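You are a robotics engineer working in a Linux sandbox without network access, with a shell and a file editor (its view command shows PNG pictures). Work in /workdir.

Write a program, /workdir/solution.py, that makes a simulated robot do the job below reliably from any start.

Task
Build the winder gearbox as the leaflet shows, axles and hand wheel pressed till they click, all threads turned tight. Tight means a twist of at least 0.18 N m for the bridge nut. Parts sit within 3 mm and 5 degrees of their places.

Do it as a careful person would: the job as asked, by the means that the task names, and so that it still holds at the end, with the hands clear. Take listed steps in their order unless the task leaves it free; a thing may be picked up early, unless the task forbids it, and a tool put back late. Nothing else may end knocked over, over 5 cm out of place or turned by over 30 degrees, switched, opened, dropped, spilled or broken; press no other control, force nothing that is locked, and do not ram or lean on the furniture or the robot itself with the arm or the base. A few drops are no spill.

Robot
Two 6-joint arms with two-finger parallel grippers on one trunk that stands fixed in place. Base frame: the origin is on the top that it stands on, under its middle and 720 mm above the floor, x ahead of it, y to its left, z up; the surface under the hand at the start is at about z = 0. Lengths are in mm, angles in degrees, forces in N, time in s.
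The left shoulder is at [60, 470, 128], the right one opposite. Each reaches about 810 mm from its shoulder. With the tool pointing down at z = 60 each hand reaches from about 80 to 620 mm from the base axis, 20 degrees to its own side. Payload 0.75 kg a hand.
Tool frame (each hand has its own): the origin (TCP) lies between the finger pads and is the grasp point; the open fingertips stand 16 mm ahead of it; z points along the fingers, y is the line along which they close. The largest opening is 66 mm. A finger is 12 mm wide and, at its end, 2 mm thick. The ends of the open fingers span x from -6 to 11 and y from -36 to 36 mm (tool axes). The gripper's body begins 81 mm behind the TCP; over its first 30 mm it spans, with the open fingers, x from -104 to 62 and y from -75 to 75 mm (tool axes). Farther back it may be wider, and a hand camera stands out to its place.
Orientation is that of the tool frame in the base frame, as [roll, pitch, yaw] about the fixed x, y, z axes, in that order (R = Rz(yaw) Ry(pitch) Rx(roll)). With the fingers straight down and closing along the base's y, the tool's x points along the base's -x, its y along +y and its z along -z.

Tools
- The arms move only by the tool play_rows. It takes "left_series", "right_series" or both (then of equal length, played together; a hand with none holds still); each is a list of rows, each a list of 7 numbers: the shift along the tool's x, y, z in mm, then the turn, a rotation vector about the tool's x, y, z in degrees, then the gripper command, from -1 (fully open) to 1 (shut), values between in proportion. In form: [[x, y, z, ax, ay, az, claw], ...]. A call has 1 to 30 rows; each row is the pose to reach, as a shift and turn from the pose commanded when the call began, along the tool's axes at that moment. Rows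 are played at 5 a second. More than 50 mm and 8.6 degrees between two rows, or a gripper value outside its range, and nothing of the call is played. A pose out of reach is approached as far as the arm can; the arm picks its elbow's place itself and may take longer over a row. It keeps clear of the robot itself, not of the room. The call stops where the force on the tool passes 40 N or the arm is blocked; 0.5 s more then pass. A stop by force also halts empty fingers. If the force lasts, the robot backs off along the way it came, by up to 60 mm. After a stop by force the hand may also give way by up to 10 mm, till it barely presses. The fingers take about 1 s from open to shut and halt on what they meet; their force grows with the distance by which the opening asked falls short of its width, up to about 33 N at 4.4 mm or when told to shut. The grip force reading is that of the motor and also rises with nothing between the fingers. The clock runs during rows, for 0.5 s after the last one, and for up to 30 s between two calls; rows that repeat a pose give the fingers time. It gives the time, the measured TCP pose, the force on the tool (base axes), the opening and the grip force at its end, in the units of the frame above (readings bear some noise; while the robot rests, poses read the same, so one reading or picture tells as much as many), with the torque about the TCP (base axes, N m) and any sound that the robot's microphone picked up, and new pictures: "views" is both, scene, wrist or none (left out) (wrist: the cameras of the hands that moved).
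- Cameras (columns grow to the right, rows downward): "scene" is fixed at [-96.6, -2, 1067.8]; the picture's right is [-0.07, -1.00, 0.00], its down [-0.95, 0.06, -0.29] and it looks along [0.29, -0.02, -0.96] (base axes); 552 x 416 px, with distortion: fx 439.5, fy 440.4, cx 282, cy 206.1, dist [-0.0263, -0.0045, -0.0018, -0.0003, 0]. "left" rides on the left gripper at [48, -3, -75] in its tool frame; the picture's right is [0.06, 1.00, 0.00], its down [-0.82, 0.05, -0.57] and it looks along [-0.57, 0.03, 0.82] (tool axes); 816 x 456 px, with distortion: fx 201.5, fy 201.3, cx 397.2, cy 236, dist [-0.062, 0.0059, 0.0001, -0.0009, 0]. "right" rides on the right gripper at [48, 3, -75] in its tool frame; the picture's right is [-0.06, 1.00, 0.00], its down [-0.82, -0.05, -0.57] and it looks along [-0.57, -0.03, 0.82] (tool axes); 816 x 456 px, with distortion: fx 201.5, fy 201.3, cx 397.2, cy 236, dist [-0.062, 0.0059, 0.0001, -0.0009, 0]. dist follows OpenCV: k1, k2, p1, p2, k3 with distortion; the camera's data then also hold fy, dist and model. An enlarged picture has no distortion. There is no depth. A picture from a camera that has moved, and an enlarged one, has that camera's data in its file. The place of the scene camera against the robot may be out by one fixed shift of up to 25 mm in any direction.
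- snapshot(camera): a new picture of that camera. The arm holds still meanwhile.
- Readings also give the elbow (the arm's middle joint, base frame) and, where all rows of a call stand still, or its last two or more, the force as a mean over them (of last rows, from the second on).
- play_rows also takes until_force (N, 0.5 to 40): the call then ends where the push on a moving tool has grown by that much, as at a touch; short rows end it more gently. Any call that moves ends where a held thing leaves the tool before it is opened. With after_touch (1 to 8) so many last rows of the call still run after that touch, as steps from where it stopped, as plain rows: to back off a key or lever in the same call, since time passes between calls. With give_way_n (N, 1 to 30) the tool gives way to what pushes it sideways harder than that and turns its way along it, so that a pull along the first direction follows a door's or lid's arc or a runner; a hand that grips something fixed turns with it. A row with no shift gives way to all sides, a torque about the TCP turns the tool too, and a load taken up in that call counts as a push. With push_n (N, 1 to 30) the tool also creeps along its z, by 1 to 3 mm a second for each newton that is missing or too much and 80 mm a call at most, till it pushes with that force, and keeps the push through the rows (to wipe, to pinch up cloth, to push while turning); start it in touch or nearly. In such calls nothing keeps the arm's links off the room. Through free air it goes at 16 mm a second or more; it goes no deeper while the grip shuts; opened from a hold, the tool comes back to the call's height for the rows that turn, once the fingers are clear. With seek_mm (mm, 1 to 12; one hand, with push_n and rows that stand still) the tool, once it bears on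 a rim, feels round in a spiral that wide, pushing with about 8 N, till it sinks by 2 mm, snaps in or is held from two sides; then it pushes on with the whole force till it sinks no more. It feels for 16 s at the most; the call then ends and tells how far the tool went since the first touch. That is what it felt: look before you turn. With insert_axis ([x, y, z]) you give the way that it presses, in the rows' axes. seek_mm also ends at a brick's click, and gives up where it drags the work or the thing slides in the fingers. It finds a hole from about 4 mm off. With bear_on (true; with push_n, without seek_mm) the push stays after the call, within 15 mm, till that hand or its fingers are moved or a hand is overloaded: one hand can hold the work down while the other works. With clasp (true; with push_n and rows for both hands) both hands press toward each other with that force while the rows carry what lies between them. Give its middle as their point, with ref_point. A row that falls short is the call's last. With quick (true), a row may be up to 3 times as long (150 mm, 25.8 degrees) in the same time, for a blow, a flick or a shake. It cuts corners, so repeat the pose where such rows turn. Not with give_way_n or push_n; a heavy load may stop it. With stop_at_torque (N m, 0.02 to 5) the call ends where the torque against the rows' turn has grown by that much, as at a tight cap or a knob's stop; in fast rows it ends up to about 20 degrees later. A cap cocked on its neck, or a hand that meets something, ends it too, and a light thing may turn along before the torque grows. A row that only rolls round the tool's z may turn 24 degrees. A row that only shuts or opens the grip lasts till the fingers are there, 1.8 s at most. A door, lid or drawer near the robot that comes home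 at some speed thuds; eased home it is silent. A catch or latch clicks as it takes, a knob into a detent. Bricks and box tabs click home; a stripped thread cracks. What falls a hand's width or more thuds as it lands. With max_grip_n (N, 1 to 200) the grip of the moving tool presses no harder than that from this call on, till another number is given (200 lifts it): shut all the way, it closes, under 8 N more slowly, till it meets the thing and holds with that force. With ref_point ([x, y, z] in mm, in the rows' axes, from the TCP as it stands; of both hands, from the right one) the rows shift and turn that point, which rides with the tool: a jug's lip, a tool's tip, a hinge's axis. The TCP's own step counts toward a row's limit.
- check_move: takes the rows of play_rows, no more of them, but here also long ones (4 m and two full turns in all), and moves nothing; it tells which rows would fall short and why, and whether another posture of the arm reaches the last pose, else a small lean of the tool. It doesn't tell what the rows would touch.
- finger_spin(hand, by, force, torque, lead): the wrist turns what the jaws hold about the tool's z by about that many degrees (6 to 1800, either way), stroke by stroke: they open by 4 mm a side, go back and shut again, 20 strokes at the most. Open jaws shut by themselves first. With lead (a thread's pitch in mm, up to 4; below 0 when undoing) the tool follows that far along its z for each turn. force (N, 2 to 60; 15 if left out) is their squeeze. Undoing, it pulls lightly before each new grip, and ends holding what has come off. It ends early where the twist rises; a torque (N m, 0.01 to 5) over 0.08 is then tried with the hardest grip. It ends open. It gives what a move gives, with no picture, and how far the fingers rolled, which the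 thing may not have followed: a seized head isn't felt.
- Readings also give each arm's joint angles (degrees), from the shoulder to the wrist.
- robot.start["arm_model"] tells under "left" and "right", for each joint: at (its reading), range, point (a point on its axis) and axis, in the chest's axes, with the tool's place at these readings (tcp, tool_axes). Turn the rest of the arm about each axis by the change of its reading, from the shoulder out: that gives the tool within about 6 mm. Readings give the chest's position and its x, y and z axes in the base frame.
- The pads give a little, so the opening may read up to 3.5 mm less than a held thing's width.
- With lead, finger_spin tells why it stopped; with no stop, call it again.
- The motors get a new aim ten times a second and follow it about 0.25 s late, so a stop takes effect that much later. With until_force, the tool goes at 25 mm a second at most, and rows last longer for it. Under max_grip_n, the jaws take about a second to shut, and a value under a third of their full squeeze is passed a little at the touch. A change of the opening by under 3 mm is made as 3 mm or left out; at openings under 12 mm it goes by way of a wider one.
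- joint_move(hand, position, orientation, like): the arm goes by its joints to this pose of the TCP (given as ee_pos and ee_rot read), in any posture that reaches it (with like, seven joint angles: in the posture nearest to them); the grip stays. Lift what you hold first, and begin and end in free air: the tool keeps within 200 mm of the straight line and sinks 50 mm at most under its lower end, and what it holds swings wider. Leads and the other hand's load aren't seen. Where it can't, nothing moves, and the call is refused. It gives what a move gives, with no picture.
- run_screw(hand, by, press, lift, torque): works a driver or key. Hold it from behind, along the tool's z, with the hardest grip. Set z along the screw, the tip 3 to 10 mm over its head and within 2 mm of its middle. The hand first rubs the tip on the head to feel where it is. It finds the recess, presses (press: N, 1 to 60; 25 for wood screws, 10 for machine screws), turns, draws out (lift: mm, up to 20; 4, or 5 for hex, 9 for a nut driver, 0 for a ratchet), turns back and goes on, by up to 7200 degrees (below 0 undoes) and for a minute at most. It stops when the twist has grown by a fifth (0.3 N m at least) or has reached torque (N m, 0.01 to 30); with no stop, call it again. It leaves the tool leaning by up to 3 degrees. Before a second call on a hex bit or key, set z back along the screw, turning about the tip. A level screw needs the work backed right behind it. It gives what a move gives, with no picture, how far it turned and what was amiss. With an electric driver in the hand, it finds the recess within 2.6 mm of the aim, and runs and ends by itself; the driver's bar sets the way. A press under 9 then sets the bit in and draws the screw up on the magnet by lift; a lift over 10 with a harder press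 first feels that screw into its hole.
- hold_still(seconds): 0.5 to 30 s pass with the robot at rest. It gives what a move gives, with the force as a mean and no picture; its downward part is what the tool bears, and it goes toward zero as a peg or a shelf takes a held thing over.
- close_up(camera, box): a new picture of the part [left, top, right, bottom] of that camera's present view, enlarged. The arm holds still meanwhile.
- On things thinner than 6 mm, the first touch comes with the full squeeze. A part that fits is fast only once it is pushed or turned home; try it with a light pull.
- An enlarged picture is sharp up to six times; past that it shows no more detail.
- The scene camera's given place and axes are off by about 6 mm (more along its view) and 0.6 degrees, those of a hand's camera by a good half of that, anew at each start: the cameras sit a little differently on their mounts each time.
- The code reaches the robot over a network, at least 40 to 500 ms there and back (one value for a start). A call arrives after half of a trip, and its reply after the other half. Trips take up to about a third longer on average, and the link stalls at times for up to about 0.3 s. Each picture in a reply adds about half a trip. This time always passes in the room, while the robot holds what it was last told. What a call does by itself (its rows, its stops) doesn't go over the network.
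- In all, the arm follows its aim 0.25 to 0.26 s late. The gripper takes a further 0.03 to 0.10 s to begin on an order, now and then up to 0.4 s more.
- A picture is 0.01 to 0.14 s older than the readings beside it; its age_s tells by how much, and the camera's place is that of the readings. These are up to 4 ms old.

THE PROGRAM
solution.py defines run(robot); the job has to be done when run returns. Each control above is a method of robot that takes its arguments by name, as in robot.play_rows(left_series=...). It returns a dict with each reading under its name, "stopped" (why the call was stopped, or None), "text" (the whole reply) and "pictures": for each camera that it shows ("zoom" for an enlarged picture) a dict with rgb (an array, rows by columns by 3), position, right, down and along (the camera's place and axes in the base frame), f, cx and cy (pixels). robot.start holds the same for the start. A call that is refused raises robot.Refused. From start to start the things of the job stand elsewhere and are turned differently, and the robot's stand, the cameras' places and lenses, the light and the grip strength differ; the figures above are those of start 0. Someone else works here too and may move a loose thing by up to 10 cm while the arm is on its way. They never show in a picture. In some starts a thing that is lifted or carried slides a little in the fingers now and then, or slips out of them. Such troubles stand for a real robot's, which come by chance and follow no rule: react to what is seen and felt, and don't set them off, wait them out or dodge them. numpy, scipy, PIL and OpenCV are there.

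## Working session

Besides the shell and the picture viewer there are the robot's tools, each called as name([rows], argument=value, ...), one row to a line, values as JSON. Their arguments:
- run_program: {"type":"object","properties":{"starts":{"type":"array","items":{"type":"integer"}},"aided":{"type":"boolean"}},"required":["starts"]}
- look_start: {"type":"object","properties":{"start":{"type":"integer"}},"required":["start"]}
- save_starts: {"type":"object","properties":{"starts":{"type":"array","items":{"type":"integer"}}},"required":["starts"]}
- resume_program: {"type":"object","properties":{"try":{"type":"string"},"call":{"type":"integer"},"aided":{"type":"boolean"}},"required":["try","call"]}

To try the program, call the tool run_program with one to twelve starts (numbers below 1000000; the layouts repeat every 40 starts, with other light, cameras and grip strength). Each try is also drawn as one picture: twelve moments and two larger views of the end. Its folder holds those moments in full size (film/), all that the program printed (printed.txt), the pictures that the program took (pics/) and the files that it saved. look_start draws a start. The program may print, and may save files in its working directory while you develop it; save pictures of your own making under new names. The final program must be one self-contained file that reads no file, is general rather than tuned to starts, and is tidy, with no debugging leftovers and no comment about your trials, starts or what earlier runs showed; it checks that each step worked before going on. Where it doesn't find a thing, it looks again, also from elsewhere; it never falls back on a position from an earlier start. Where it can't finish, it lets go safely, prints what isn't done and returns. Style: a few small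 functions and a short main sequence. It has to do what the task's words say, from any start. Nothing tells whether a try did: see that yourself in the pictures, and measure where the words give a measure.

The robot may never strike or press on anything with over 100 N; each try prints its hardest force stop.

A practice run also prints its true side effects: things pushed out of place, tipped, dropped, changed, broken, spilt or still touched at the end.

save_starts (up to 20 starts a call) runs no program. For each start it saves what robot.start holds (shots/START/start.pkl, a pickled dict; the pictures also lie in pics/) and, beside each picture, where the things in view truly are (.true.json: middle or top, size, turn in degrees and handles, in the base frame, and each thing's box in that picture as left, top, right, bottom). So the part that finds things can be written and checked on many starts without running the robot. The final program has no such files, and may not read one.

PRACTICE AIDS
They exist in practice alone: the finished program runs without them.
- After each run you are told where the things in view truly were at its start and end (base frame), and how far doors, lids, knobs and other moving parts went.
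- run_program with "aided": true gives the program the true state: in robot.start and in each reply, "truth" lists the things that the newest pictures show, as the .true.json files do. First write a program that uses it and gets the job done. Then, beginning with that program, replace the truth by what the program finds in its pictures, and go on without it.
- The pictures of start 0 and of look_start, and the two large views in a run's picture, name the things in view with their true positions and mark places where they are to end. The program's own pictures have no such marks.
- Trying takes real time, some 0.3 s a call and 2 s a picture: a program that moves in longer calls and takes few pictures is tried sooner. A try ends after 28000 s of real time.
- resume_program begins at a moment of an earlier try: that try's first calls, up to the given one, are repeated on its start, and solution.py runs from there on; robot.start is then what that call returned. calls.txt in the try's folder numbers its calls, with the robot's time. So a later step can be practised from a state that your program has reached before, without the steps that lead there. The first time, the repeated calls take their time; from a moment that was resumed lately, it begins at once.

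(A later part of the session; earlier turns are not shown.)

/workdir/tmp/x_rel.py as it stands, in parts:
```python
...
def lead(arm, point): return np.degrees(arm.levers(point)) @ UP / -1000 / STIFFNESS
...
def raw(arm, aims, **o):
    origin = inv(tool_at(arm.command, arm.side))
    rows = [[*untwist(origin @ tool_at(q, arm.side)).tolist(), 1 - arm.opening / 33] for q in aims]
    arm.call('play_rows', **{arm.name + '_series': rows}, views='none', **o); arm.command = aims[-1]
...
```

```bash
cd /workdir; cat src/e_cal.py src/f_plan.py src/g_find.py
```

```text
# ---------------------------------------------------------------- calibration

Sight = namedtuple("Sight", "arm q view points uv normal")


def adjust(arms, bed, sights):
    """Fits both arms' faults and the bed's place to what was seen of the bed."""
    doubt, yaw = np.tile([1.8] * 6 + [0.4] * 3 + [0.25] * 3, 2), heading(bed.T[:3, 0])

    def misfit(x):
        B, off = pose((*x[24:26], 0), (0, 0, x[26])), []
        for s in sights:
            camera = s.arm.tool(s.q, x[:12] if s.arm is arms[0] else x[12:24]) @ s.arm.mount
            off.append(((s.view.pixels(carry(B, s.points), camera) - s.uv) * s.normal).sum(1))
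        return np.r_[np.concatenate(off), 0.6 * x[:24] / doubt, 0.1 * (x[26] - yaw)]

    count = sum(len(s.uv) for s in sights)
    x = np.r_[arms[0].fault, arms[1].fault, bed.T[:2, 3], yaw]
    x = least_squares(misfit, x, loss=lambda z: lenient(z, count), f_scale=max(0.3, 40 / count), max_nfev=25).x
    arms[0].fault, arms[1].fault, bed.at = x[:12], x[12:24], pose((*x[24:26], 0), (0, 0, x[26]))
    for s in sights:
        s.view.fingers.at = s.arm.tool(s.q, s.arm.fault)
        s.view.T = s.view.fingers.at @ s.arm.mount


def find_rings(view):
    """The middles of the bed's teal and blue rings, as far as they show, by their x on the bed."""
    inner, ring, outer = (np.exp(-(norm(square(26), axis=2) - radius) ** 2 / 4) for radius in (11, 15.5, 20))
    cells, colours = view.plan(BED_TOP)
    scores = np.minimum(*(resemblance(colours @ (-1, 0.5, 0.5), ring - beside) for beside in (inner, outer)))
    found, rim = {}, circle(15.5, 0)[:, :3]
    for score, place in peaks(cells, scores, 3):
        on, within = np.log(view.sample(view.pixels(np.array([place + rim, place + 0.65 * rim]))))
        red, green, blue = np.median(np.nan_to_num(on - within), axis=0)
        if score > 0.55 and blue - red > 0.2:
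            found.setdefault(2 * PITCH * (1 if blue - green > 0.3 * (blue - red) else -1), place)
    P('rings', list(found))
    return found


def find_bed(bench):
    """Places the bed roughly, by its two rings."""
    rings = {}
    for view in bench.tour():
        rings.update(find_rings(view))
        if len(rings) == 2:
            teal, blue = (rings[x] for x in sorted(rings))
            bench.bed.at = pose((teal + blue) / 2 * [1, 1, 0], (0, 0, heading(blue - teal)))
            return
    raise Trouble("the bed is not to be seen")


def calibrate(bench):
    """Looks at the bed from many postures to learn where the hands truly are."""
    bed, sights = bench.bed, []
    for arm in bench.arms:
        arm.fault = np.zeros(12)
    find_bed(bench)
    for arm in bench.arms:
        bench.make_way(arm)
        for back, height, roll, lean in ((70, 200, 0, 0), (40, 150, 70, 0), (40, 150, -70, 0), (160, 130, 0, 25),
                                         (0, 210, 140 * arm.side, 0)):
            away = (bed.place - SHOULDER * [1, arm.side, 0]) * [1, 1, 0]
            place = bed.place - unit(away) * max(back, norm(away) - 500) + UP * height
            place[0] = min(place[0], 330)
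            arm.travel(downward(place, heading(away) + 180 + roll, lean), rest=4)
            if not arm.fingers_seen:
                arm.find_fingers()
            view = arm.look(bed.cage(25))
            rings = find_rings(view)
            if rings:
                points, seen = np.repeat([[(x, 0, BED_TOP) for x in rings], list(rings.values())], 2, axis=1)
                scale = norm(seen[0] - view.T[:3, 3]) / view.f[0]
                sights.append(Sight(arm, arm.q, view, points, view.pixels(seen), np.tile(np.eye(2), (len(rings), 1)) * scale))
                adjust(bench.arms, bed, sights)
    for reach in (2.5, 1.5, 1.0, 0.7) if sights else ():
        for i, s in enumerate(sights):
            edges = s.view.outline([bed], bench.things)
            sights[i] = Sight(*s[:3], carry(inv(bed.T), edges[:, :3]), *trace(s.view, edges, reach))
        adjust(bench.arms, bed, sights)
    P('calibrated', np.array([support(s.view, [bed]) for s in sights]), bench.arms[0].fault[:6], bench.arms[1].fault[:6], untwist(bed.T))
    if any(sum(s.arm is arm and support(s.view, [bed]) > 0.3 for s in sights) < 3 for arm in bench.arms):
        raise Trouble("the hands' pictures of the bed do not agree")
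    bench.calibrated = True


# ---------------------------------------------------------------- room for the hand

Grip = namedtuple("Grip", "height width")
GRIPS = {"axle": Grip(27, 6), "short spacer": Grip(4, 13), "medium spacer": Grip(10, 13),
         "long spacer": Grip(18, 13), "pillar": Grip(36, 13), "input gear": Grip(52, 14),
         "double gear": Grip(11.5, 27), "output gear": Grip(13, 30.6), "bridge": Grip(1, 30),
         "nut": Grip(6.5, 26), "hand wheel": Grip(7, 42)}
CLEAR = 95.0  # whatever is carried this high passes over everything
HAND_BOXES = np.array([[(-35, -75, -111), (30, 75, -81)], [(-120, -25, -140), (-60, 25, -88)],
                       [(30, -25, -110), (62, 25, -68)], [(-45, -40, -240), (45, 40, -111)]], float)
HAND_CORNERS = np.array([np.where((i & 1, i & 2, i & 4), *box) for box in HAND_BOXES for i in range(8)])
STANDS = (0, 40, 270, 300), (0, 24, 57, 300)  # heights, and how far the stands at the back lean away there
TRUNK = np.vstack([circle(45, z) for z in (20, 60, 100, 130)] + [circle(22, z, -z / 4) for z in range(80, 400, 20)]
                  + [circle(radius, z) + np.r_[SHOULDER * [1, side, 0], 0, 0, 0] for side in (1, -1)
                     for radius, z in ((110, 10), (110, 50), (110, 88), (85, 88), (55, 130), (55, 180))])[:, :3]


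def hand_at(point, yaw, lean=0):
    """The tool's pose with the fingertips at this point."""
    return downward(point, yaw, lean) @ pose(-TIP)


def strain(T, side):
    """How awkward this pose is for an arm; infinite out of reach."""
    span = norm(wrist_of(T, side))
    if span > 592:
        return np.inf
    q = joints_for(T, side)
    if abs(q[5]) > 160 or abs(q[0]) > 150 or not 15 < q[4] < 122:
        return np.inf
    return (q[5] / 110) ** 2 + (max(0, span - 555) / 25) ** 2


def clearance(T, opening, points, backdrop):
    """How near the hand comes to these points and to the leaning backdrop on its way down to T."""
    p = carry(inv(T), points - UP * np.arange(0, 60, 12)[:, None, None])
    boxes = [np.maximum(low - p, p - high).max(-1).min() for low, high in HAND_BOXES]
    x, _, z = carry(T, HAND_CORNERS).T
    return min(Fingers(opening).gap(p).min(), *boxes, (backdrop + np.interp(z, *STANDS) - x).min())


def stance(bench, arm, foot, grip, lean, yaws, part):
    """The cost and yaw of the best way for this arm to take this grip on what stands at `foot`."""
    if norm(foot - SHOULDER * [1, arm.side, 0]) > 570 + 4 * abs(lean):
        return np.inf, 0
    points = np.vstack([TRUNK] + [carry(thing.T, thing.shape.rims[::3, :3]) for thing in bench.others(part)
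                                  if norm((thing.place - foot)[:2]) > 5 and not isinstance(thing.shape, Plate)])
    points = np.vstack([points[norm((points - foot)[:, :2], axis=1) < 260], -999 * UP])
    options = [(np.inf, 0)]
    for yaw in yaws:
        low, high = (hand_at((*foot[:2], z + grip.height), yaw, lean) for z in (foot[2], CLEAR))
        cost = max(strain(low, arm.side), strain(high, arm.side))
        if cost < min(options)[0]:
            room = clearance(low, grip.width + 12, points, bench.backdrop + 20 * (part.name == "bridge"))
            options.append((cost + max(0, 14 - room) ** 2 / 20 + 30 * (room < 0), yaw))
    return min(options)


ALL_ROUND = range(0, 360, 15)
Move = namedtuple("Move", "cost arm lean pick_yaw place_yaw goal")


def best_move(bench, part, start, goal, leans):
    """The handiest way for one arm to bring a part from one pose to another."""
    best, ways = Move(np.inf, *[None] * 5), [(ALL_ROUND, ALL_ROUND)]
    if part.name == "bridge":
        ways = [[[heading(T[:3, 0]) + flip] for T in (start, goal)] for flip in (0, 180)]
    for lean, arm, yaws in product(leans, bench.arms, ways):
        cost, chosen = abs(lean) / 6, []
        for T, choice in zip((start, goal), yaws):
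            if cost < best.cost:
                extra, yaw = stance(bench, arm, T[:3, 3], GRIPS[part.name], lean, choice, part)
                cost, chosen = cost + extra, chosen + [yaw]
        if cost < best.cost:
            best = Move(cost, arm, lean, *chosen, goal)
    return best


LEANS = 0, 8, -8, 16, -16, 24, -24


def stops(bench, part):
    """Where a part may be set down on its way: an axle in a free hole, anything else on the bare table."""
    if part.name == "axle":
        holes = [bench.bed.T @ shift(i * PITCH, 0, AXLE_FOOT) for i in range(-2, 3)]
        return [T for T in holes if all(norm(T[:3, 3] - thing.place) > 5 for thing in bench.things)]
    spots = np.array(list(product(range(95, 320, 20), range(-300, 301, 25), [2])), float)
    room = np.min([thing.gap(spots + UP * thing.place[2]) for thing in bench.others(part) + bench.rests], axis=0)
    spots = sorted(spots[room > part.shape.half[0] + 16], key=lambda spot: norm(abs(spot) - SHOULDER * [1, -1, 0]))
    return [shift(x, y, 0) for x, y, _ in spots[:40]]


def next_move(bench, part, goal, straight):
    """The move to the goal, or to a stop on the way there if two moves are handier than one."""
    last_leans = [0] if part.name == "nut" else LEANS
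    best = best_move(bench, part, part.T, goal, last_leans)
    least = best.cost - {"hand wheel": 1, "bridge": 99}.get(part.name, 3)
    for stop in stops(bench, part) if least > 0 and not (straight and least < np.inf) else ():
        second = best_move(bench, part, stop, goal, last_leans[:2])
        if second.cost < least and norm((stop - goal)[:3, 3]) > 5:
            first = best_move(bench, part, part.T, stop, LEANS)
            if first.cost + second.cost < least:
                best, least = first, first.cost + second.cost
    if best.cost == np.inf:
        raise Trouble(f"the {part.name} is out of reach")
    return best


# ---------------------------------------------------------------- finding things

WHITE, TEAL = (1, 1, 1), (0.35, 0.61, 0.61)
PAINTS = {"rack": (0.73, 0.6, 0.45), "bridge": (0.78, 0.2, 0.22), "double gear": (1.03, 0.54, 0.32),
          "output gear": (0.34, 0.47, 0.83), "hand wheel": TEAL, "input gear": TEAL, "pillar": (0.7, 0.57, 0.27),
          "nut": (0.25, 0.25, 0.25), "long spacer": WHITE, "medium spacer": WHITE, "short spacer": WHITE}


def best_guess(bench, view, part, moves, turns=(0,), blur=0.5):
    """Which of these shifts and turns of a part, with what rides on it, the picture bears out best: (score, pose)."""
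    family, options = bench.family(part), []
    screens = [thing for thing in bench.things if thing not in family and norm(thing.place - part.place) < 200]
    for turn in turns:
        guess = [Thing(thing.name, part.T @ spin(2, turn) @ inv(part.T) @ thing.T) for thing in family]
        scores = match(view, view.outline(guess, screens * (part is not bench.bed)), moves, blur)
        options.append((scores.max(), pose(moves[scores.argmax()]) @ part.T @ spin(2, turn)))
    return max(options, key=first)


def painted(view, name, T):
    """How well the colour on top of what stands at T suits this part, up to 1."""
    colours = view.sample(view.pixels(carry(T, SHAPES[name].patch))[None])[0]
    off = np.log(np.median(np.nan_to_num(colours, nan=1), axis=0) / view.white / PAINTS[name])
    return np.exp(-off.var() / 0.2 ** 2 - off.mean() ** 2 / 1.3 ** 2)


def sightings(view, name):
    """Where something of this part's outline and colour shows in the picture, as (score, pose, view)."""
    shape, paint, found = SHAPES[name], np.log(PAINTS[name]), []
    cells, colours = view.plan(shape.face + REST_TOP * (name == "bridge"))
    field = colours @ unit(paint - paint.mean() + 0.001)
    around = square(shape.half[0] + 8)
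    bore = norm(around, axis=2) < 2.9
    for yaw in range(0, 180, 20) if isinstance(shape, Plate) else [0]:
        gap = shape.gap(carry(spin(2, -yaw), around + UP * (shape.face - 0.1)))
        outside = (gap > 0) * (gap < 3 + shape.half[1] / 4) * (10 * bore + (name != "nut"))
        for score, place in peaks(cells, resemblance(field, (gap < 0) - outside), 24 if name == "nut" else 8):
            T = pose(place - UP * shape.face, (0, 0, yaw))
            found.append((score * painted(view, name, T), T, view))
    return found


def refine(bench, views, view, part):
    """Fits a roughly placed part to a picture; a plate, whose holes repeat, also along its length and end for end."""
    if isinstance(part.shape, Plate):
        part.T = best_guess(bench, view, part, grid(24, 2), np.arange(-12, 13, 3), 1.2)[1]
        view = max(views, key=lambda view: len(view.outline([part])) - norm(view.T[:3, 3] - part.place) / 10)
    part.T = best_guess(bench, view, part, grid(5, 0.8), part.shape.turns)[1]
    if isinstance(part.shape, Plate):
        moves = np.array(list(product(np.arange(-80, 80, 0.8), (-0.8, 0, 0.8), [0]))) @ part.T[:3, :3].T
        part.T = best_guess(bench, view, part, moves, (0, 180))[1]


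def candidates(bench, views, part):
    """Poses that the part may have, the likeliest first, with how well all the pictures bear them out."""
    plate, tried, options = isinstance(part.shape, Plate), [], []
    for score, T, view in sorted((s for view in views for s in sightings(view, part.name)), key=first, reverse=True):
        if score < 0.2 or len(tried) == (4 if plate else 16):
            break
        if all(norm(T[:3, 3] - place) > 4 + 20 * plate for place in tried) and bench.is_free(T[:3, 3]):
            tried.append(T[:3, 3])
            part.T = T
            refine(bench, views, view, part)
            scores = [best_guess(bench, view, part, grid(4, 0.8))[0] * painted(view, part.name, part.T)
                      for view in views if not view.hides(carry(part.T, part.shape.patch), []).any()]
            options.append((sum(scores) / (len(scores) + 1), part.T))
            part.T = NOWHERE
    return sorted(options, key=first, reverse=True)


def find_bed_again(bench, views):
    """Looks for the bed farther off if no picture shows it in its place."""
    bed, before = bench.bed, bench.bed.T
    if max(best_guess(bench, view, bed, grid(8, 1))[0] for view in views) < 0.3:
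        view = max(views, key=lambda view: len(view.outline([bed])))
        bed.T = best_guess(bench, view, bed, grid(112, 4), np.arange(-45, 46, 3), 2.5)[1]
        score, T = best_guess(bench, view, bed, grid(6, 0.8), np.arange(-2, 2.1, 0.5))
        bed.T = T if score > 0.3 else before


def survey(bench):
    """Finds the bed and all that stands loose on the table; what is in doubt gets a close look."""
    views, parts = list(bench.tour()), [thing for thing in bench.things if thing.name in PAINTS and thing.base is None]
    find_bed_again(bench, views)
    if any(map(bench.held, bench.arms)):
        return
    rack, along = bench.rack, bench.rack.T[:3, 0]
    for part in parts:
        part.lose()
    for name in PAINTS:
        missing = [part for part in parts if part.name == name]
        for support, T in candidates(bench, views, missing[0]) if missing else ():
            if missing and support > 0.1 and bench.is_free(T[:3, 3]):
                missing[0].T = T
                P('found', name, support, T[:3, 3], heading(T[:3, 0]))
                if support > 0.22 and "spacer" not in name or name in GRIPS and confirm(bench, missing[0]):
                    missing.pop(0)
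                else:
                    missing[0].T = NOWHERE
    if rack.T[:3, 0] @ along < 0:
        rack.T = rack.T @ spin(2, 180)
    bench.rests += [Thing("rest", part.T @ shift(0, 0, -REST_TOP)) for part in parts if part.name == "bridge"]
    bench.backdrop = max(bench.backdrop, *(part.place[0] + 38 for part in parts))


def confirm(bench, part):
    """Looks at a part from close by and from two sides, which shows whether it has the right height."""
    move, rays, top = best_move(bench, part, part.T, part.T, LEANS), [], part.place[2] + part.shape.height
    if move.cost == np.inf:
        return False
    arm, inward = move.arm, np.array([250, 300 * move.arm.side, 0]) - part.place
    hover(bench, move, part)
    for aside in (0, 90 * np.sign(inward @ arm.T[:3, 1])):
        if aside:
            arm.glide(pose(unit(inward) * 20) @ arm.T @ shift(0, aside, 0), step=25, rest=4)
        if not locate(bench, arm, part, 12):
            return False
        rays.append((carry(arm.T, arm.mount[:3, 3]), part.place + UP * part.shape.height))
    (eye, seen), (other_eye, other_seen) = rays
    along = np.linalg.lstsq(np.c_[seen - eye, other_eye - other_seen], other_eye - eye, rcond=None)[0][0]
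    meeting = eye + along * (seen - eye)
    P('confirm', meeting - UP * top)
    part.T = pose(meeting - UP * part.shape.height - part.place) @ part.T
    return abs(meeting[2] - top) < 4.5


def locate(bench, arm, part, reach):
    """Looks for a part within `reach` of where it should stand; returns whether it is there."""
    view = arm.look(part.cage(reach + 3))
    guess = Thing(part.name, best_guess(bench, view, part, grid(reach, 0.8), part.shape.turns)[1])
    edges = view.outline([guess], bench.others(part))
    T, share = fit(view, guess.T, edges, np.array([3, 3, 1, 0.3, 0.3, 3]), (1, 0.6, 0.4))
    if share > 0.25:
        part.T = pose(T[:3, 3], (0, 0, heading(T[:3, 0])))
    return share > 0.25


def support(view, things, screens=()):
    """How well the picture bears out that these things stand where they are thought to, up to 1."""
    return match(view, view.outline(things, screens), np.zeros((1, 3)), 0.4)[0]


def see_bed(bench, view):
    """Finds the bed afresh in this picture."""
    bed, options = bench.bed, []
    before = bed.T
    for reach in (0, 12):
        bed.T = best_guess(bench, view, bed, grid(reach, 1))[1]
        edges = view.outline(bench.family(bed), bench.things)
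        bed.T = fit(view, bed.T, edges, np.array([2, 2, 0.5, 0.1, 0.1, 0.5]), (2.5, 1.5, 1, 0.6, 0.4))[0]
        options.append((support(view, bench.family(bed), bench.things), bed.T))
        bed.T = before
        if options[0][0] > 0.7:
            break
    score, T = max(options, key=first)
    P('  bed', score)
    if score < 0.3:
        raise Trouble("the bed is not where it was")
    bed.T = T


def see_held(view, part):
    """Checks how the part sits in the fingers, between which it may have slid, tipped or turned.

    A shift along the line of sight hardly shows in the picture, so it takes the strongest evidence."""
    hand, options = part.base.T, []
    before = part.at
    moves = np.array(list(product(np.arange(-7, 7.1, 0.5), [0], range(-9, 10)))) @ hand[:3, :3].T
    costs = norm(moves, axis=1) / 33 + (moves @ unit(part.place - view.T[:3, 3]) / 12) ** 2
    costs *= 1 if part.name in ("axle", "nut", "short spacer") else 0.25
    for tilt, turn in product(range(-15, 16, 3), part.shape.turns if part.shape.toothed else [0]):
        tipped = hand @ pose(TIP, (0, tilt, 0)) @ pose(-TIP) @ part.at @ spin(2, turn)
        scores = match(view, view.outline([Thing(part.name, tipped)]), moves, 0.4) - costs
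        options.append((scores.max() - abs(tilt) / 50, pose(moves[scores.argmax()]) @ tipped))
    score, T = max(options, key=first)
    part.T = fit(view, T, view.outline([Thing(part.name, T)]), np.array([0.5, 0.5, 0.2, 0.3, 0.3, 3]), (0.8, 0.6, 0.4))[0]
    P('held', support(view, [part]), score, untwist(part.at @ inv(before))[3:], (part.at - before)[:3, 3])
    mark(view, view.outline([part]), 'held')


def see_top(bench, view, part):
    """Finds the top of a standing axle, which leans till it has clicked: (score, how far off its place)."""
    edges, moves = view.outline([part], bench.others(part)), grid(8, 0.4)
    edges = edges[edges[:, 2] > part.place[2] + part.shape.height - 8]
    return max(zip(match(view, edges, moves, 0.4) - norm(moves, axis=1) / 100, moves), key=first)


def see_seated(bench, arm, part):
    """Checks that the part just let go stands on its seat, and notes how its teeth stand."""
    view = arm.look(part.cage(30))
    see_bed(bench, view)
    score, T = best_guess(bench, view, part, grid(1 + 1.5 * part.shape.toothed, 0.5), part.shape.turns, 0.4)
    if part.name == "axle":
        score = arm.snapped + see_top(bench, view, part)[0]
    P('seated', score)
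    if score < 0.25:
        part.lose()
        raise Trouble(f"the {part.name} is not on its seat")
    if part.shape.toothed:
        edges = view.outline([Thing(part.name, T)], bench.others(part))
        T = fit(view, T, edges, np.array([1, 1, 0.5, 0.5, 0.5, 5]), (1, 0.6, 0.4))[0]
        part.T = pose(part.place, (0, 0, heading(T[:3, 0])))
```

```bash
cd /workdir; cat src/dev.py src/x_exp.py; cat tmp/w1.sh tmp/res.sh tmp/mk.sh tmp/full.sh tmp/ed.py; ls runs | tail -30; ls start0/pics
```

```text
import pickle, os, time, traceback
np.set_printoptions(suppress=True, linewidth=200, precision=2)
LOG = []; OUT = []; BASE = [0]
class Rec:
    def __init__(s, robot): s.r = robot; s.start = robot.start; s.Refused = robot.Refused; s.last = robot.start; LOG.append(('start', {}, robot.start))
    def __getattr__(s, n):
        def f(**k):
            try: r = getattr(s.r, n)(**k)
            except Exception as e: P('REFUSED', n, str(e)[:200]); raise
            LOG.append((n, k, r))
            if 'left_ee_pos' in r: s.last = r
            if r.get('stopped'): P('STOP', r['stopped'][:200])
            for l in r['text'].split('\n'):
                if l.startswith('heard'): P(l)
            return r
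        return f
def N(): return len(LOG) - 1 + BASE[0]
def P(*a): OUT.append('[%d] ' % N() + ' '.join(('%.2f' % x if isinstance(x, (float, np.floating)) else str(x)) for x in a))
VIEWS = []
def save():
    for n, k, r in LOG: r.pop('pictures', None) if n != 'start' else None
    pickle.dump(LOG, open('log.pkl', 'wb')); open('out.txt', 'w').write('\n'.join(OUT) + '\n'); pickle.dump(VIEWS, open('views.pkl', 'wb'))
def mark(v, pts, name, im=None, col=(0, 0, 255)):
    if im is None: im = (255 * ((v.rgb[..., ::-1] - 8) / 255) ** 0.7).astype(np.uint8).copy()
    for u in v.pixels(pts[:, :3]): cv2.circle(im, (int(u[0] * 8), int(u[1] * 8)), 7, col, -1, cv2.LINE_AA, 3)
    cv2.imwrite('m%03d_%s.jpg' % (N(), name), im); return im
def say(A, tag):
    r = A.robot.last; extra = [l for l in r['text'].split('\n') if not l.startswith(('left_', 'right_', 'chest', 'time', 'left joints', 'right joints', 'stops so', 'stopped'))]
    P(tag, 't', r['time'], 'at', A.T[:3, 3], 'F', A.reading('ft_force'), 'M', A.reading('moment'), 'w', A.width, '|', (r['stopped'] or '')[:110], extra or '')
def tip(tag, f):
    P(tag, untwist(inv(f.bench.bed.T @ f.seat) @ f.part.T)[:5], 'F', f.arm.reading('ft_force'), 'w', f.arm.width)
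def dump(bench):
    idx = lambda b: None if b is None else ('arm', b.side) if isinstance(b, Arm) else bench.things.index(b)
    return dict(arms=[{n: np.copy(getattr(a, n)) if n in ('fault', 'mount') else getattr(a, n) for n in a.__dict__ if n not in ('robot', 'readings')} for a in bench.arms],
                things=[(t.name, t.at.copy(), idx(t.base), {k: v for k, v in ((k, tuple(v) if isinstance(v, tuple) else v) for k, v in t.__dict__.items()) if k not in ('name', 'at', 'base', 'shape')}) for t in bench.things],
                other={k: tuple(v) if isinstance(v, tuple) else [t.at for t in v] if k == 'rests' else v for k, v in bench.__dict__.items() if k not in ('arms', 'bed', 'rack', 'things')})
def checkpoint(bench, tag=''):
    pickle.dump(dump(bench), open('s%03d.pkl' % N(), 'wb')); P('=====', tag, 't', bench.arms[0].readings['time']); open('out.txt', 'w').write('\n'.join(OUT) + '\n')
def restore(bench, st):
    arms = bench.arms
    for a, d in zip(arms, st['arms']):
        if 'snaps' in d: d['clicks'] = d.pop('snaps') - d.get('pops', 0)
        a.__dict__.update(d)
    things = [Thing(n, at) for n, at, *_ in st['things']]
    for t, (_, _, b, extra) in zip(things, st['things']):
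        t.base = None if b is None else things[b] if isinstance(b, int) else arms[b[1] < 0]; t.__dict__.update(extra); t.step = t.step and Step(*t.step)
    bench.bed, bench.rack = things[:2]; bench.things = things; bench.__dict__.update(st['other']); bench.rests = [Thing('rest', T) for T in bench.rests]; bench.last = Step(*st['other'].get('last', LEAFLET[0])); return bench
BENCH = [None]
def begin(robot, run=None, call=0):
    rb = Rec(robot); BASE[0] = call; bench = BENCH[0] = Bench(rb)
    if run: restore(bench, pickle.load(open(f'/workdir/runs/{run}/s{call:03d}.pkl', 'rb')))
    return rb, bench.arms, bench
_fit, _look = fit, Arm.look
def fit(view, T, edges, *a):
    F, share = _fit(view, T, edges, *a); import sys; who = sys._getframe(1).f_code.co_name
    if who != 'fitted': P('  fit', who, len(edges), share, untwist(inv(T) @ F)[[0, 1, 2, 5]])
    if len(edges) and who != 'fitted': mark(view, moved(F @ inv(T), edges), who)
    return F, share
def look(self, points=None):
    v = _look(self, points); import sys
    VIEWS.append(dict(n=N(), who=sys._getframe(1).f_code.co_name, side=self.side, T=v.T, tool=self.T, q=self.q, width=self.width, f=v.f, centre=v.centre, state=dump(BENCH[0]) if BENCH[0] else None, truth=LOG[-1][2].get('truth'))); return v
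Arm.look = look
def guarded(f):
    def run(robot):
        try: f(robot)
        except Exception: P(traceback.format_exc()[-900:])
        finally:
            if BENCH[0]: checkpoint(BENCH[0], 'end')
            save()
    return run
GL=[]; _glide=Arm.glide
def glide(self, T, step=10, rest=2, **o):
    q0=self.q; c0=self.command; goal=self.aim(T)
    try: _glide(self, T, step, rest, **o)
    finally: GL.append(dict(n=N(), side=self.side, q0=q0, c0=c0, goal=goal, c=self.command, q=self.q, step=step, rest=rest, F=self.reading('ft_force'))); pickle.dump(GL, open('gl.pkl','wb'))
Arm.glide=glide
LIMIT = 7
def snap(bench, arm, part, m=25, tag='done'):
    v = arm.look(part.cage(m)); mark(v, v.outline([part], bench.things), tag); return v
def truths(*names):
    for t in LOG[-1][2].get('truth') or []:
        if any(n in t['name'] for n in names): P('   truth', t['name'], t['centre'], t['size'], 'yaw', t['yaw'], 'tilt', t['tilt'], t.get('foot_top_z'))
# args: RUN CALL e_radial e_tangential lean [wristbias]
cd /workdir; (cat tmp/x_rel.py; cat <<EOF
def gauge_wheel(bench, arm, part, tag):
    if PICS: arm.look(part.cage(22))
    P('RES', tag, arm.clicks, arm.pops, arm.q - Q[0], (carry(arm.T, Q[1]) - Q[2]) @ Q[3], arm.reading('ft_force'), arm.reading('moment'))
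Q = [0] * 4; PICS = ${7:-0}
@guarded
def run(robot):
    rb, arms, bench = begin(robot, '$1', $2)
    part = next(t for t in bench.things if t.name == 'hand wheel'); point = TIP + (4 * np.sign($5), 0, 0)
    arm, top, hand = setup(bench, part, $5, point)
    M = spin(2, arm.q[0])[:3, :3]; d = M @ ($3, $4, 0)
    arm.dip(point, top(1.5) + d, 0); Q[:] = arm.q, point, top(), M
    base = arm.repose + E[4] * ${6:-0}; arm.snapped = False; c0 = arm.clicks + arm.pops; p0 = arm.pops
    for F in (4, 8, 12, 16, 19, 22, 25, 28, 31):
        arm.play([base + E[1] * FRICTION[1] + lead(arm, top() + d) * F] * 2); gauge_wheel(bench, arm, part, F)
        if arm.clicks + arm.pops > c0: break
    for i in range(3):
        if arm.pops == p0: arm.play([arm.command] * 2); gauge_wheel(bench, arm, part, 'hold')
    R2(arm, None); P('RES end', arm.clicks, arm.pops - p0)
EOF
) | sh tmp/mk.sh
cd /workdir; r=$(ls -t runs | head -1); echo $r $(date +%T); grep -E "RES|TALLY|Trace|Error|heard|STOP|REFUSED" runs/$r/out.txt | cut -c1-170 | tail -${1:-8}
cd /workdir; cat src/[a-w]_*.py src/dev.py src/x_exp.py - > solution.py
cd /workdir; sh tmp/mk.sh <<'EOF'
@guarded
def run(robot):
    rb, arms, bench = begin(robot)
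    main(bench)
EOF
def sub(p, old, new):
    p='/workdir/src/'+p+'.py'; s=open(p).read(); assert s.count(old)==1, (p, s.count(old), old[:60]); open(p,'w').write(s.replace(old,new))
def cut(p, a, b, new):
    p='/workdir/src/'+p+'.py'; s=open(p).read(); i=s.index(a); j=s.index(b,i+1) if b else len(s); open(p,'w').write(s[:i]+new+s[j:])
048_start6
048_start7
048_start8
049_start7
050_start2
051_start2
052_start1
052_start10
052_start11
052_start3
052_start4
052_start5
052_start7
052_start9
053_start11
054_start11
055_start11
056_start11
057_start11
058_start11
059_start11
060_start11
061_start11
062_start11
063_start11
064_start11
065_start11
066_start11
067_start11
068_start11
000_left.json
000_left.png
000_right.json
000_right.png
000_scene.json
000_scene.png
```

View /workdir/start0/pics/000_scene.png

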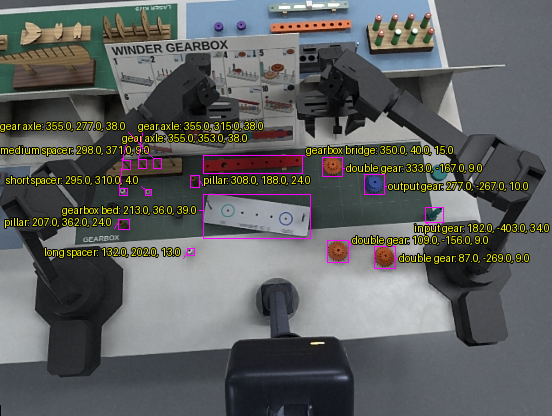

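```bash
cd /workdir; ls runs/052_start11 | head -20; ls runs/052_start11/film; ls tmp | tr '\n' ' '; tail -60 runs/052_start11/out.txt | cut -c1-200
```

```text
calls.txt
film
film.png
gl.pkl
log.pkl
m007_find_fingers.jpg
m021_find_fingers.jpg
m057_locate.jpg
m059_locate.jpg
m061_locate.jpg
m063_locate.jpg
m065_locate.jpg
m067_locate.jpg
m069_locate.jpg
m071_locate.jpg
m078_held.jpg
m078_see_bed.jpg
m078_see_held.jpg
m095_held.jpg
m095_see_bed.jpg
00_0s.png
01_57s.png
02_122s.png
03_195s.png
04_307s.png
05_476s.png
06_734s.png
07_959s.png
08_1180s.png
09_1388s.png
10_1721s.png
11_2117s.png
a.png allt.pkl b.png base.py base2.py bedfit.py brief.py c11.jpg c13.jpg c16.jpg c20.jpg c22.jpg c25.jpg c27.jpg c30.jpg c35.jpg c37.jpg c40.jpg c42.jpg c45.jpg c5.jpg c7.jpg c9.jpg cal.pkl cal.py cal_006_start0.pkl cal_006_start2.pkl cal_006_start26.pkl cal_009_start21.pkl cal_010_start0.pkl cmd.py e1.py e2.py e3.py e4.py e5.py e6.py e7.py ed.py ex.py full.sh h2_121.png h2_351.png h2_390.png h4_110.png h4_200.png h4_268.png h5_178.png h5_205.png h5_78.png h8_438.png h8_531.png h8_78.png heldset.pkl last.sh lib.py lint.py m0.png m1.png m2.png m3.png mk.sh mont.py o0 o1 off.py p2.py p2_402.png p2_430.png p2_487.png p2_528.png p3.py p5_131.png p5_478.png p5_589.png p5_625.png p5_759.png p5_96.png p6_389.png p6_515.png p7_296.png p7_330.png p7_506.png p7_708.png p8_455.png p8_511.png p8_585.png peck.txt press.sh pressset.pkl probe.py q744.png q747.png q749.png q761.png recal.pkl res.sh ringset.pkl sight.pkl stat.py sv.py t1.py t10.py t11.py t12.py t13.py t14.py t15.py t16.py t17.py t18.py t19.py t2.py t20.out t20.py t3.py t30.py t31.py t32.py t33.py t34.py t35.py t36.py t37.py t38.py t4.py t40.py t41.py t42.py t43.py t44.py t5.py t50.py t51.py t52.py t53.py t54.py t55.py t56.py t57.py t58.py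 t59.out t59.py t6.py t60.py t61.py t62.py t63.py t64.py t65.py t7.py t70.py t71.py t72.py t73.py t74.py t75.py t76.py t77.py t78.py t79.py t8.py t80.py t81.py t82.py t83.py t9.py t90.py t91.py t92.py t93.py t94.py tile.py u1.py u2.py w1.sh wheel.sh x_rel.py x_wheel.py [841]   centre [2.35 0.95]
[842]   centre [0.07 0.26]
[844]   bear 3.49 [-0.1   0.1   0.18  0.17  0.14 -0.02] [1.6, -1.7, 4.4] [-0.2, 0.04, 0.07] [-3.15  1.79 -0.2 ]
[845]   bear 5.62 [ 0.01  0.01 -0.01 -0.01  0.1   0.01] [-0.9, 3.7, 5.3] [-0.17, -0.15, 0.09] [-3.27  2.12 -0.21]
[846]   bear 8.61 [-0.02  0.03 -0.03  0.   -0.    0.08] [-0.4, 2.6, 10.1] [-0.17, -0.17, 0.08] [-3.37  1.92 -0.31]
[847]   bear 11.40 [ 0.01  0.25 -0.43 -0.04  0.49 -0.06] [-1.3, 6.3, 13.0] [-0.2, -0.07, -0.08] [-3.41  1.88 -0.24]
[848]   bear 12.31 [-0.   -0.03  0.04  0.01 -0.12 -0.01] [2.5, -4.5, 18.2] [0.05, 0.11, -0.11] [-3.3   1.66 -0.23]
[849]   bear 15.61 [ 0.   -0.02  0.03  0.   -0.01  0.  ] [2.0, 0.3, 20.0] [0.03, -0.02, -0.12] [-3.3   1.76 -0.23]
[850]   bear 18.85 [ 0.08 -0.01  0.01 -0.2  -0.02  0.01] [3.3, -2.9, 25.4] [0.09, -0.03, -0.03] [-3.33  1.73 -0.2 ]
[851]   bear 21.99 [ 0.01  0.01 -0.01  0.    0.01  0.01] [3.7, -5.7, 28.6] [0.0, -0.01, 0.11] [-3.23  1.73 -0.2 ]
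[852]   bear 24.98 [ 0.04 -0.03  0.06 -0.09 -0.05  0.15] [3.7, -5.1, 32.4] [0.04, 0.03, 0.1] [-3.23  1.81 -0.29]
[853]   bear 28.27 [-0.   -0.08  0.12  0.01 -0.13 -0.01] [3.2, -6.2, 35.3] [-0.03, 0.04, -0.1] [-3.22  1.79 -0.18]
[853] click False 28.27 [3.2, -6.2, 35.3] [-3.22  1.79 -0.18]
[853] pushed [ 3.11 -1.96  0.19]
[854]   ease [-0.14 -0.79  0.43  0.08  0.65  0.18] [1.7, -2.5, -3.9] [-5.58  4.86  4.58]
[855] press axle 36.35 right 255
[858]   fit see_bed 233 0.76 [-0.52 -0.31 -0.27 -0.05]
[858]   bed 0.89
[858] leaning [0. 0. 0.]
[860]   centre [-1.74 -0.78]
[861]   centre [-0.5  -0.07]
[863]   bear 4.39 [-0.01  0.37 -0.08 -0.06 -0.    0.01] [0.8, 1.9, 5.4] [-0.07, 0.11, 0.01] [-0.42 -0.52 -0.52]
[864]   bear 4.17 [-0.01  0.03 -0.05 -0.    0.02 -0.01] [-0.6, -1.6, 4.3] [0.07, 0.02, 0.06] [-0.32 -0.42 -0.52]
[865]   bear 7.08 [ 0.   -0.03  0.05  0.02 -0.12 -0.  ] [2.5, 5.3, 11.6] [-0.22, 0.07, 0.04] [-0.31 -0.19 -0.52]
[866]   bear 10.52 [ 0.02  0.03 -0.06 -0.02  0.12  0.03] [-0.9, -3.7, 11.3] [-0.04, -0.13, -0.01] [-0.52 -0.31 -0.52]
[867]   bear 13.35 [-0.04 -0.03  0.08  0.12 -0.12  0.03] [0.7, 0.6, 16.6] [0.0, -0.18, -0.03] [-0.55 -0.19 -0.63]
[868]   bear 16.81 [-0.   -0.02  0.03 -0.   -0.01 -0.  ] [-1.7, -2.7, 18.2] [0.03, -0.07, 0.0] [-0.55 -0.29 -0.63]
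[869]   bear 20.12 [ 0.01  0.07 -0.12 -0.02  0.15  0.02] [-2.5, -4.4, 21.3] [-0.02, -0.17, 0.01] [-0.55 -0.31 -0.63]
[870]   bear 22.64 [-0.01 -0.07  0.12  0.02 -0.15 -0.02] [0.2, -0.5, 23.9] [-0.02, -0.18, 0.05] [-0.55 -0.29 -0.63]
[871]   bear 26.42 [-0.02  0.02 -0.04  0.1   0.04 -0.05] [1.3, 2.7, 30.2] [-0.13, -0.17, 0.02] [-0.67 -0.19 -0.64]
[871] click False 26.42 [1.3, 2.7, 30.2] [-0.67 -0.19 -0.64]
[871] pushed [0.35 0.61 0.64]
[872]   ease [-0.1  -1.07 -0.08  0.02  0.04 -0.  ] [4.8, 10.6, -0.6] [0.58 0.65 8.96]
[873] press axle 72.70 right 240
[875]   fit see_bed 241 0.63 [ 0.03 -0.03 -0.07  0.06]
[875]   bed 0.85
[875] leaning [0. 0. 0.]
[877]   centre [ 0.51 -0.47]
[878]   centre [ 0.55 -0.55]
[879]   centre [-0.76  0.11]
[880]   centre [-0.73  0.58]
[881]   centre [1.37 0.7 ]
[882]   centre [ 0.81 -0.85]
[883]   centre [-0.68  1.37]
[884]   centre [ 0.12 -1.16]
[887]   bear 3.38 [-0.02  0.22 -0.02  0.01  0.01 -0.02] [-3.6, -6.8, 2.0] [0.14, -0.04, -0.01] [-0.23 -0.2  -0.09]
[888]   bear 4.66 [ 0.05  0.03 -0.03 -0.11 -0.09 -0.03] [0.5, -0.1, 8.2] [-0.16, 0.11, -0.01] [ 0.01  0.22 -0.19]
[889]   bear 7.78 [-0.    0.07 -0.1   0.    0.14  0.  ] [-2.9, -4.0, 9.4] [-0.09, 0.03, 0.04] [-0.    0.19 -0.19]
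[890]   bear 10.54 [0. 0. 0. 0. 0. 0.] [-1.9, -1.6, 11.8] [-0.19, -0.03, 0.01] [-0.    0.19 -0.19]
[891]   bear 13.92 [-0.02 -0.04  0.08  0.1  -0.15 -0.05] [0.1, 1.8, 18.7] [-0.3, -0.04, -0.03] [-0.12  0.42 -0.3 ]
[892]   bear 17.65 [ 0.02  0.01  0.01 -0.1   0.09  0.05] [-2.3, -4.3, 19.2] [0.01, -0.07, 0.03] [-0.11 -0.01 -0.39]
[893]   bear 20.97 [ 0.02  0.03 -0.05  0.    0.12  0.02] [-2.3, -7.0, 20.1] [0.03, -0.15, 0.0] [-0.32 -0.13 -0.39]
[894]   bear 24.04 [ 0.   -0.05  0.07 -0.01 -0.23 -0.  ] [0.6, 1.9, 27.1] [-0.28, -0.01, 0.02] [-0.1   0.32 -0.39]
[895]   bear 27.89 [-0.01  0.01 -0.01  0.    0.1  -0.01] [-1.9, -5.4, 28.1] [0.02, -0.04, 0.06] [-0.21 -0.01 -0.39]
[895] click False 27.89 [-1.9, -5.4, 28.1] [-0.21 -0.01 -0.39]
[895] pushed [0.11 0.17 0.39]
[896]   ease [-0.05 -1.11 -0.03  0.16  0.03  0.  ] [3.2, 7.4, -2.7] [0.12 1.04 8.6 ]
[897] TROUBLE loose
[901] TROUBLE undone ['clicking every axle and the hand wheel home']
[901] ===== end t 2117.10
```

```bash
cd /workdir; cat >> tmp/x_rel.py <<'EOF'
def R8(arm, p, k=40):
    base, l = arm.repose, lead(arm, p)
    raw(arm, [base - k * l] * 3, quick=True)
EOF
sed -i 's/    R2(arm, None); P/    ${REL:-R2(arm, None)}; P/' tmp/w1.sh; REL='R6(arm, top())' sh tmp/w1.sh 056_start11 781 2.5 0 3; tail -22 solution.py
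```

```text
    arm.play([base + l * F for F in (2, 0)] + [base - E[1] * s for s in (0.6, 1.2, 2)])
def R8(arm, p, k=40):
    base, l = arm.repose, lead(arm, p)
    raw(arm, [base - k * l] * 3, quick=True)
def gauge_wheel(bench, arm, part, tag):
    if PICS: arm.look(part.cage(22))
    P('RES', tag, arm.clicks, arm.pops, arm.q - Q[0], (carry(arm.T, Q[1]) - Q[2]) @ Q[3], arm.reading('ft_force'), arm.reading('moment'))
Q = [0] * 4; PICS = 0
@guarded
def run(robot):
    rb, arms, bench = begin(robot, '056_start11', 781)
    part = next(t for t in bench.things if t.name == 'hand wheel'); point = TIP + (4 * np.sign(3), 0, 0)
    arm, top, hand = setup(bench, part, 3, point)
    M = spin(2, arm.q[0])[:3, :3]; d = M @ (2.5, 0, 0)
    arm.dip(point, top(1.5) + d, 0); Q[:] = arm.q, point, top(), M
    base = arm.repose + E[4] * 0; arm.snapped = False; c0 = arm.clicks + arm.pops; p0 = arm.pops
    for F in (4, 8, 12, 16, 19, 22, 25, 28, 31):
        arm.play([base + E[1] * FRICTION[1] + lead(arm, top() + d) * F] * 2); gauge_wheel(bench, arm, part, F)
        if arm.clicks + arm.pops > c0: break
    for i in range(3):
        if arm.pops == p0: arm.play([arm.command] * 2); gauge_wheel(bench, arm, part, 'hold')
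    R6(arm, top()); P('RES end', arm.clicks, arm.pops - p0)
```

resume_program(try="056_start11", call=781)

```text
start 11: the program ran to its end; ended at 1926 s after 20 calls; force stops 0; side effects: none; picture: runs/069_start11/film.png
truly, at the start (base frame, mm): gearbox bed middle [259.0, 16.0, 39.0], turned -95.0 degrees; short spacer middle [131.0, 115.0, 4.0], turned 46.0 degrees; medium spacer middle [124.0, 254.0, 9.0], turned -97.0 degrees; long spacer middle [166.0, 318.0, 13.0], turned -7.0 degrees; input gear middle [272.0, -182.0, 34.0], turned 105.0 degrees; double gear middle [193.0, -171.0, 9.0], turned -115.0 degrees; double gear middle [292.0, -497.0, 9.0], turned 39.0 degrees; double gear middle [98.0, -216.0, 9.0], turned -129.0 degrees; output gear middle [368.0, -351.0, 10.0], turned -104.0 degrees; pillar middle [224.0, 257.0, 24.0], turned -29.0 degrees; pillar middle [176.0, 257.0, 24.0], turned 68.0 degrees; gearbox bridge middle [355.0, -43.0, 15.0], turned -97.0 degrees; gear axle middle [348.0, 328.0, 38.0], turned -71.0 degrees; gear axle middle [360.0, 292.0, 38.0], turned -71.0 degrees; gear axle middle [373.0, 256.0, 38.0], turned -71.0 degrees; gear axle middle [385.0, 220.0, 38.0], turned -71.0 degrees
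truly, at the end (base frame, mm): gearbox bed middle [259.0, 14.0, 39.0], turned -95.0 degrees; input gear middle [265.0, 87.0, 50.0], turned 116.0 degrees; double gear middle [262.0, 51.0, 25.0], turned -95.0 degrees; double gear middle [256.0, -22.0, 42.0], turned 101.0 degrees; double gear middle [259.0, 14.0, 33.0], turned -126.0 degrees; output gear middle [253.0, -58.0, 53.0], turned -132.0 degrees; pillar middle [249.0, -100.0, 40.0], turned -44.0 degrees; gearbox bridge middle [259.0, 15.0, 67.0], turned -95.0 degrees; gear axle middle [259.0, 14.0, 38.0], turned 26.0 degrees; gear axle middle [262.0, 50.0, 38.0], turned 18.0 degrees; bridge nut middle [249.0, -100.0, 77.0], turned -28.0 degrees; bridge nut middle [269.0, 129.0, 77.0], turned -171.0 degrees; hand wheel middle [265.0, 87.0, 83.0], turned -134.0 degrees; bridge rest middle [355.0, -43.0, 6.0], turned -97.0 degrees; axle holder middle [376.0, 254.0, 12.0], turned -72.0 degrees; leaflet middle [539.0, 75.0, 133.0], turned -90.0 degrees
```

```bash
sh /workdir/tmp/res.sh 20
```

```text
069_start11 00:27:11
[791] RES 4 4 2 [-0.03  0.3   0.01 -0.    0.09 -0.02] [ 2.36 -0.6   0.89] [-1.4, 2.0, 2.7] [0.09, -0.01, 0.0]
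[792] RES 8 4 2 [-0.03  0.37 -0.08 -0.    0.2  -0.02] [ 2.33 -0.61  0.78] [-3.9, 5.8, 4.8] [-0.09, -0.04, -0.05]
[793] RES 12 4 2 [-0.03  0.37 -0.06 -0.    0.1  -0.03] [ 2.67 -0.65  0.79] [-0.5, 0.4, 12.0] [0.14, 0.07, 0.04]
[794] RES 16 4 2 [-0.04  0.41 -0.13 -0.    0.22 -0.03] [ 2.51 -0.7   0.78] [-2.7, 4.6, 14.4] [-0.05, -0.03, 0.0]
[795] RES 19 4 2 [-0.03  0.4  -0.09 -0.    0.09 -0.03] [ 2.81 -0.61  0.69] [3.0, -5.5, 19.7] [0.09, 0.07, 0.08]
[796] RES 22 4 2 [-0.03  0.4  -0.09 -0.    0.19 -0.03] [ 2.42 -0.65  0.68] [-2.2, 5.7, 18.4] [-0.19, 0.02, 0.02]
[797] heard: snap
[797] RES 25 5 2 [-0.03  0.46  0.04 -0.    0.01 -0.03] [ 2.42 -0.65 -0.42] [3.6, -6.2, 25.9] [0.02, 0.21, 0.05]
[798] RES hold 5 2 [-0.02  0.47  0.02 -0.    0.01 -0.02] [ 2.47 -0.56 -0.42] [3.0, -4.6, 25.4] [0.11, 0.21, 0.04]
[799] RES hold 5 2 [-0.03  0.38  0.16  0.   -0.14 -0.03] [ 2.36 -0.59 -0.41] [3.5, -5.8, 25.2] [0.04, 0.18, 0.02]
[800] RES hold 5 2 [-0.03  0.38  0.16  0.   -0.14 -0.03] [ 2.36 -0.59 -0.41] [1.7, -4.3, 24.5] [0.05, 0.2, 0.02]
[801] RES end 5 0
```

```bash
cd /workdir; REL='R6(arm, top())' sh tmp/w1.sh 056_start11 781 0 0 3
```

```text
(no output)
```

resume_program(try="056_start11", call=781)

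```text
start 11: the program ran to its end; ended at 1916 s after 13 calls; force stops 0; side effects: none; picture: runs/070_start11/film.png
truly, at the start (base frame, mm): gearbox bed middle [259.0, 16.0, 39.0], turned -95.0 degrees; short spacer middle [131.0, 115.0, 4.0], turned 46.0 degrees; medium spacer middle [124.0, 254.0, 9.0], turned -97.0 degrees; long spacer middle [166.0, 318.0, 13.0], turned -7.0 degrees; input gear middle [272.0, -182.0, 34.0], turned 105.0 degrees; double gear middle [193.0, -171.0, 9.0], turned -115.0 degrees; double gear middle [292.0, -497.0, 9.0], turned 39.0 degrees; double gear middle [98.0, -216.0, 9.0], turned -129.0 degrees; output gear middle [368.0, -351.0, 10.0], turned -104.0 degrees; pillar middle [224.0, 257.0, 24.0], turned -29.0 degrees; pillar middle [176.0, 257.0, 24.0], turned 68.0 degrees; gearbox bridge middle [355.0, -43.0, 15.0], turned -97.0 degrees; gear axle middle [348.0, 328.0, 38.0], turned -71.0 degrees; gear axle middle [360.0, 292.0, 38.0], turned -71.0 degrees; gear axle middle [373.0, 256.0, 38.0], turned -71.0 degrees; gear axle middle [385.0, 220.0, 38.0], turned -71.0 degrees
truly, at the end (base frame, mm): gearbox bed middle [259.0, 14.0, 39.0], turned -95.0 degrees; input gear middle [265.0, 87.0, 50.0], turned 116.0 degrees; double gear middle [262.0, 51.0, 25.0], turned -95.0 degrees; double gear middle [256.0, -22.0, 42.0], turned 101.0 degrees; double gear middle [259.0, 14.0, 33.0], turned -126.0 degrees; output gear middle [253.0, -58.0, 53.0], turned -132.0 degrees; pillar middle [249.0, -100.0, 40.0], turned -44.0 degrees; gearbox bridge middle [259.0, 15.0, 67.0], turned -95.0 degrees; gear axle middle [259.0, 14.0, 38.0], turned 26.0 degrees; gear axle middle [262.0, 50.0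, 38.0], turned 18.0 degrees; bridge nut middle [249.0, -100.0, 77.0], turned -28.0 degrees; bridge nut middle [269.0, 129.0, 77.0], turned -171.0 degrees; hand wheel middle [265.0, 87.0, 83.0], turned -134.0 degrees; bridge rest middle [355.0, -43.0, 6.0], turned -97.0 degrees; axle holder middle [376.0, 254.0, 12.0], turned -72.0 degrees; leaflet middle [539.0, 75.0, 133.0], turned -90.0 degrees
```

```bash
cd /workdir; sh tmp/res.sh 20; REL='R6(arm, top())' sh tmp/w1.sh 056_start11 781 0 2.5 3
```

```text
070_start11 00:28:35
[788] RES 4 4 2 [ 0.01  0.14  0.05  0.1   0.01 -0.02] [-0.16  0.73  1.27] [0.6, 0.5, 1.9] [0.03, 0.08, -0.07]
[789] heard: pop
[789] RES 8 3 3 [ 0.01  0.25 -0.02  0.1   0.17 -0.01] [-0.44  0.73  0.75] [-0.1, 0.8, 7.3] [0.12, 0.05, -0.07]
[790] RES 12 3 3 [ 0.02  0.2   0.06  0.1   0.04 -0.01] [-0.37  0.83  0.76] [1.7, -3.2, 11.8] [0.12, 0.04, 0.02]
[791] RES 16 3 3 [ 0.02  0.24  0.    0.1   0.16 -0.01] [-0.53  0.78  0.75] [-2.3, 4.3, 14.7] [-0.1, -0.02, 0.01]
[792] RES 19 3 3 [ 0.01  0.25 -0.03  0.1   0.07 -0.01] [-0.05  0.77  0.76] [0.8, -2.3, 20.6] [0.14, 0.13, 0.03]
[793] heard: snap
[793] RES 22 4 3 [-0.01  0.45 -0.08  0.2   0.23 -0.06] [-0.5   0.97 -0.47] [-2.6, 5.4, 20.1] [-0.01, 0.05, -0.04]
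[794] RES end 4 1
```

resume_program(try="056_start11", call=781)

```text
start 11: the program ran to its end; ended at 1919 s after 15 calls; force stops 0; side effects: none; picture: runs/071_start11/film.png
truly, at the start (base frame, mm): gearbox bed middle [259.0, 16.0, 39.0], turned -95.0 degrees; short spacer middle [131.0, 115.0, 4.0], turned 46.0 degrees; medium spacer middle [124.0, 254.0, 9.0], turned -97.0 degrees; long spacer middle [166.0, 318.0, 13.0], turned -7.0 degrees; input gear middle [272.0, -182.0, 34.0], turned 105.0 degrees; double gear middle [193.0, -171.0, 9.0], turned -115.0 degrees; double gear middle [292.0, -497.0, 9.0], turned 39.0 degrees; double gear middle [98.0, -216.0, 9.0], turned -129.0 degrees; output gear middle [368.0, -351.0, 10.0], turned -104.0 degrees; pillar middle [224.0, 257.0, 24.0], turned -29.0 degrees; pillar middle [176.0, 257.0, 24.0], turned 68.0 degrees; gearbox bridge middle [355.0, -43.0, 15.0], turned -97.0 degrees; gear axle middle [348.0, 328.0, 38.0], turned -71.0 degrees; gear axle middle [360.0, 292.0, 38.0], turned -71.0 degrees; gear axle middle [373.0, 256.0, 38.0], turned -71.0 degrees; gear axle middle [385.0, 220.0, 38.0], turned -71.0 degrees
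truly, at the end (base frame, mm): gearbox bed middle [259.0, 14.0, 39.0], turned -95.0 degrees; input gear middle [265.0, 87.0, 50.0], turned 116.0 degrees; double gear middle [262.0, 51.0, 25.0], turned -95.0 degrees; double gear middle [256.0, -22.0, 42.0], turned 101.0 degrees; double gear middle [259.0, 14.0, 33.0], turned -126.0 degrees; output gear middle [253.0, -58.0, 53.0], turned -132.0 degrees; pillar middle [249.0, -100.0, 40.0], turned -44.0 degrees; gearbox bridge middle [259.0, 15.0, 67.0], turned -95.0 degrees; gear axle middle [259.0, 14.0, 38.0], turned 26.0 degrees; gear axle middle [262.0, 50.0, 38.0], turned 18.0 degrees; bridge nut middle [249.0, -100.0, 77.0], turned -28.0 degrees; bridge nut middle [269.0, 129.0, 77.0], turned -171.0 degrees; hand wheel middle [265.0, 87.0, 83.0], turned -134.0 degrees; bridge rest middle [355.0, -43.0, 6.0], turned -97.0 degrees; axle holder middle [376.0, 254.0, 12.0], turned -72.0 degrees; leaflet middle [539.0, 75.0, 133.0], turned -90.0 degrees
```

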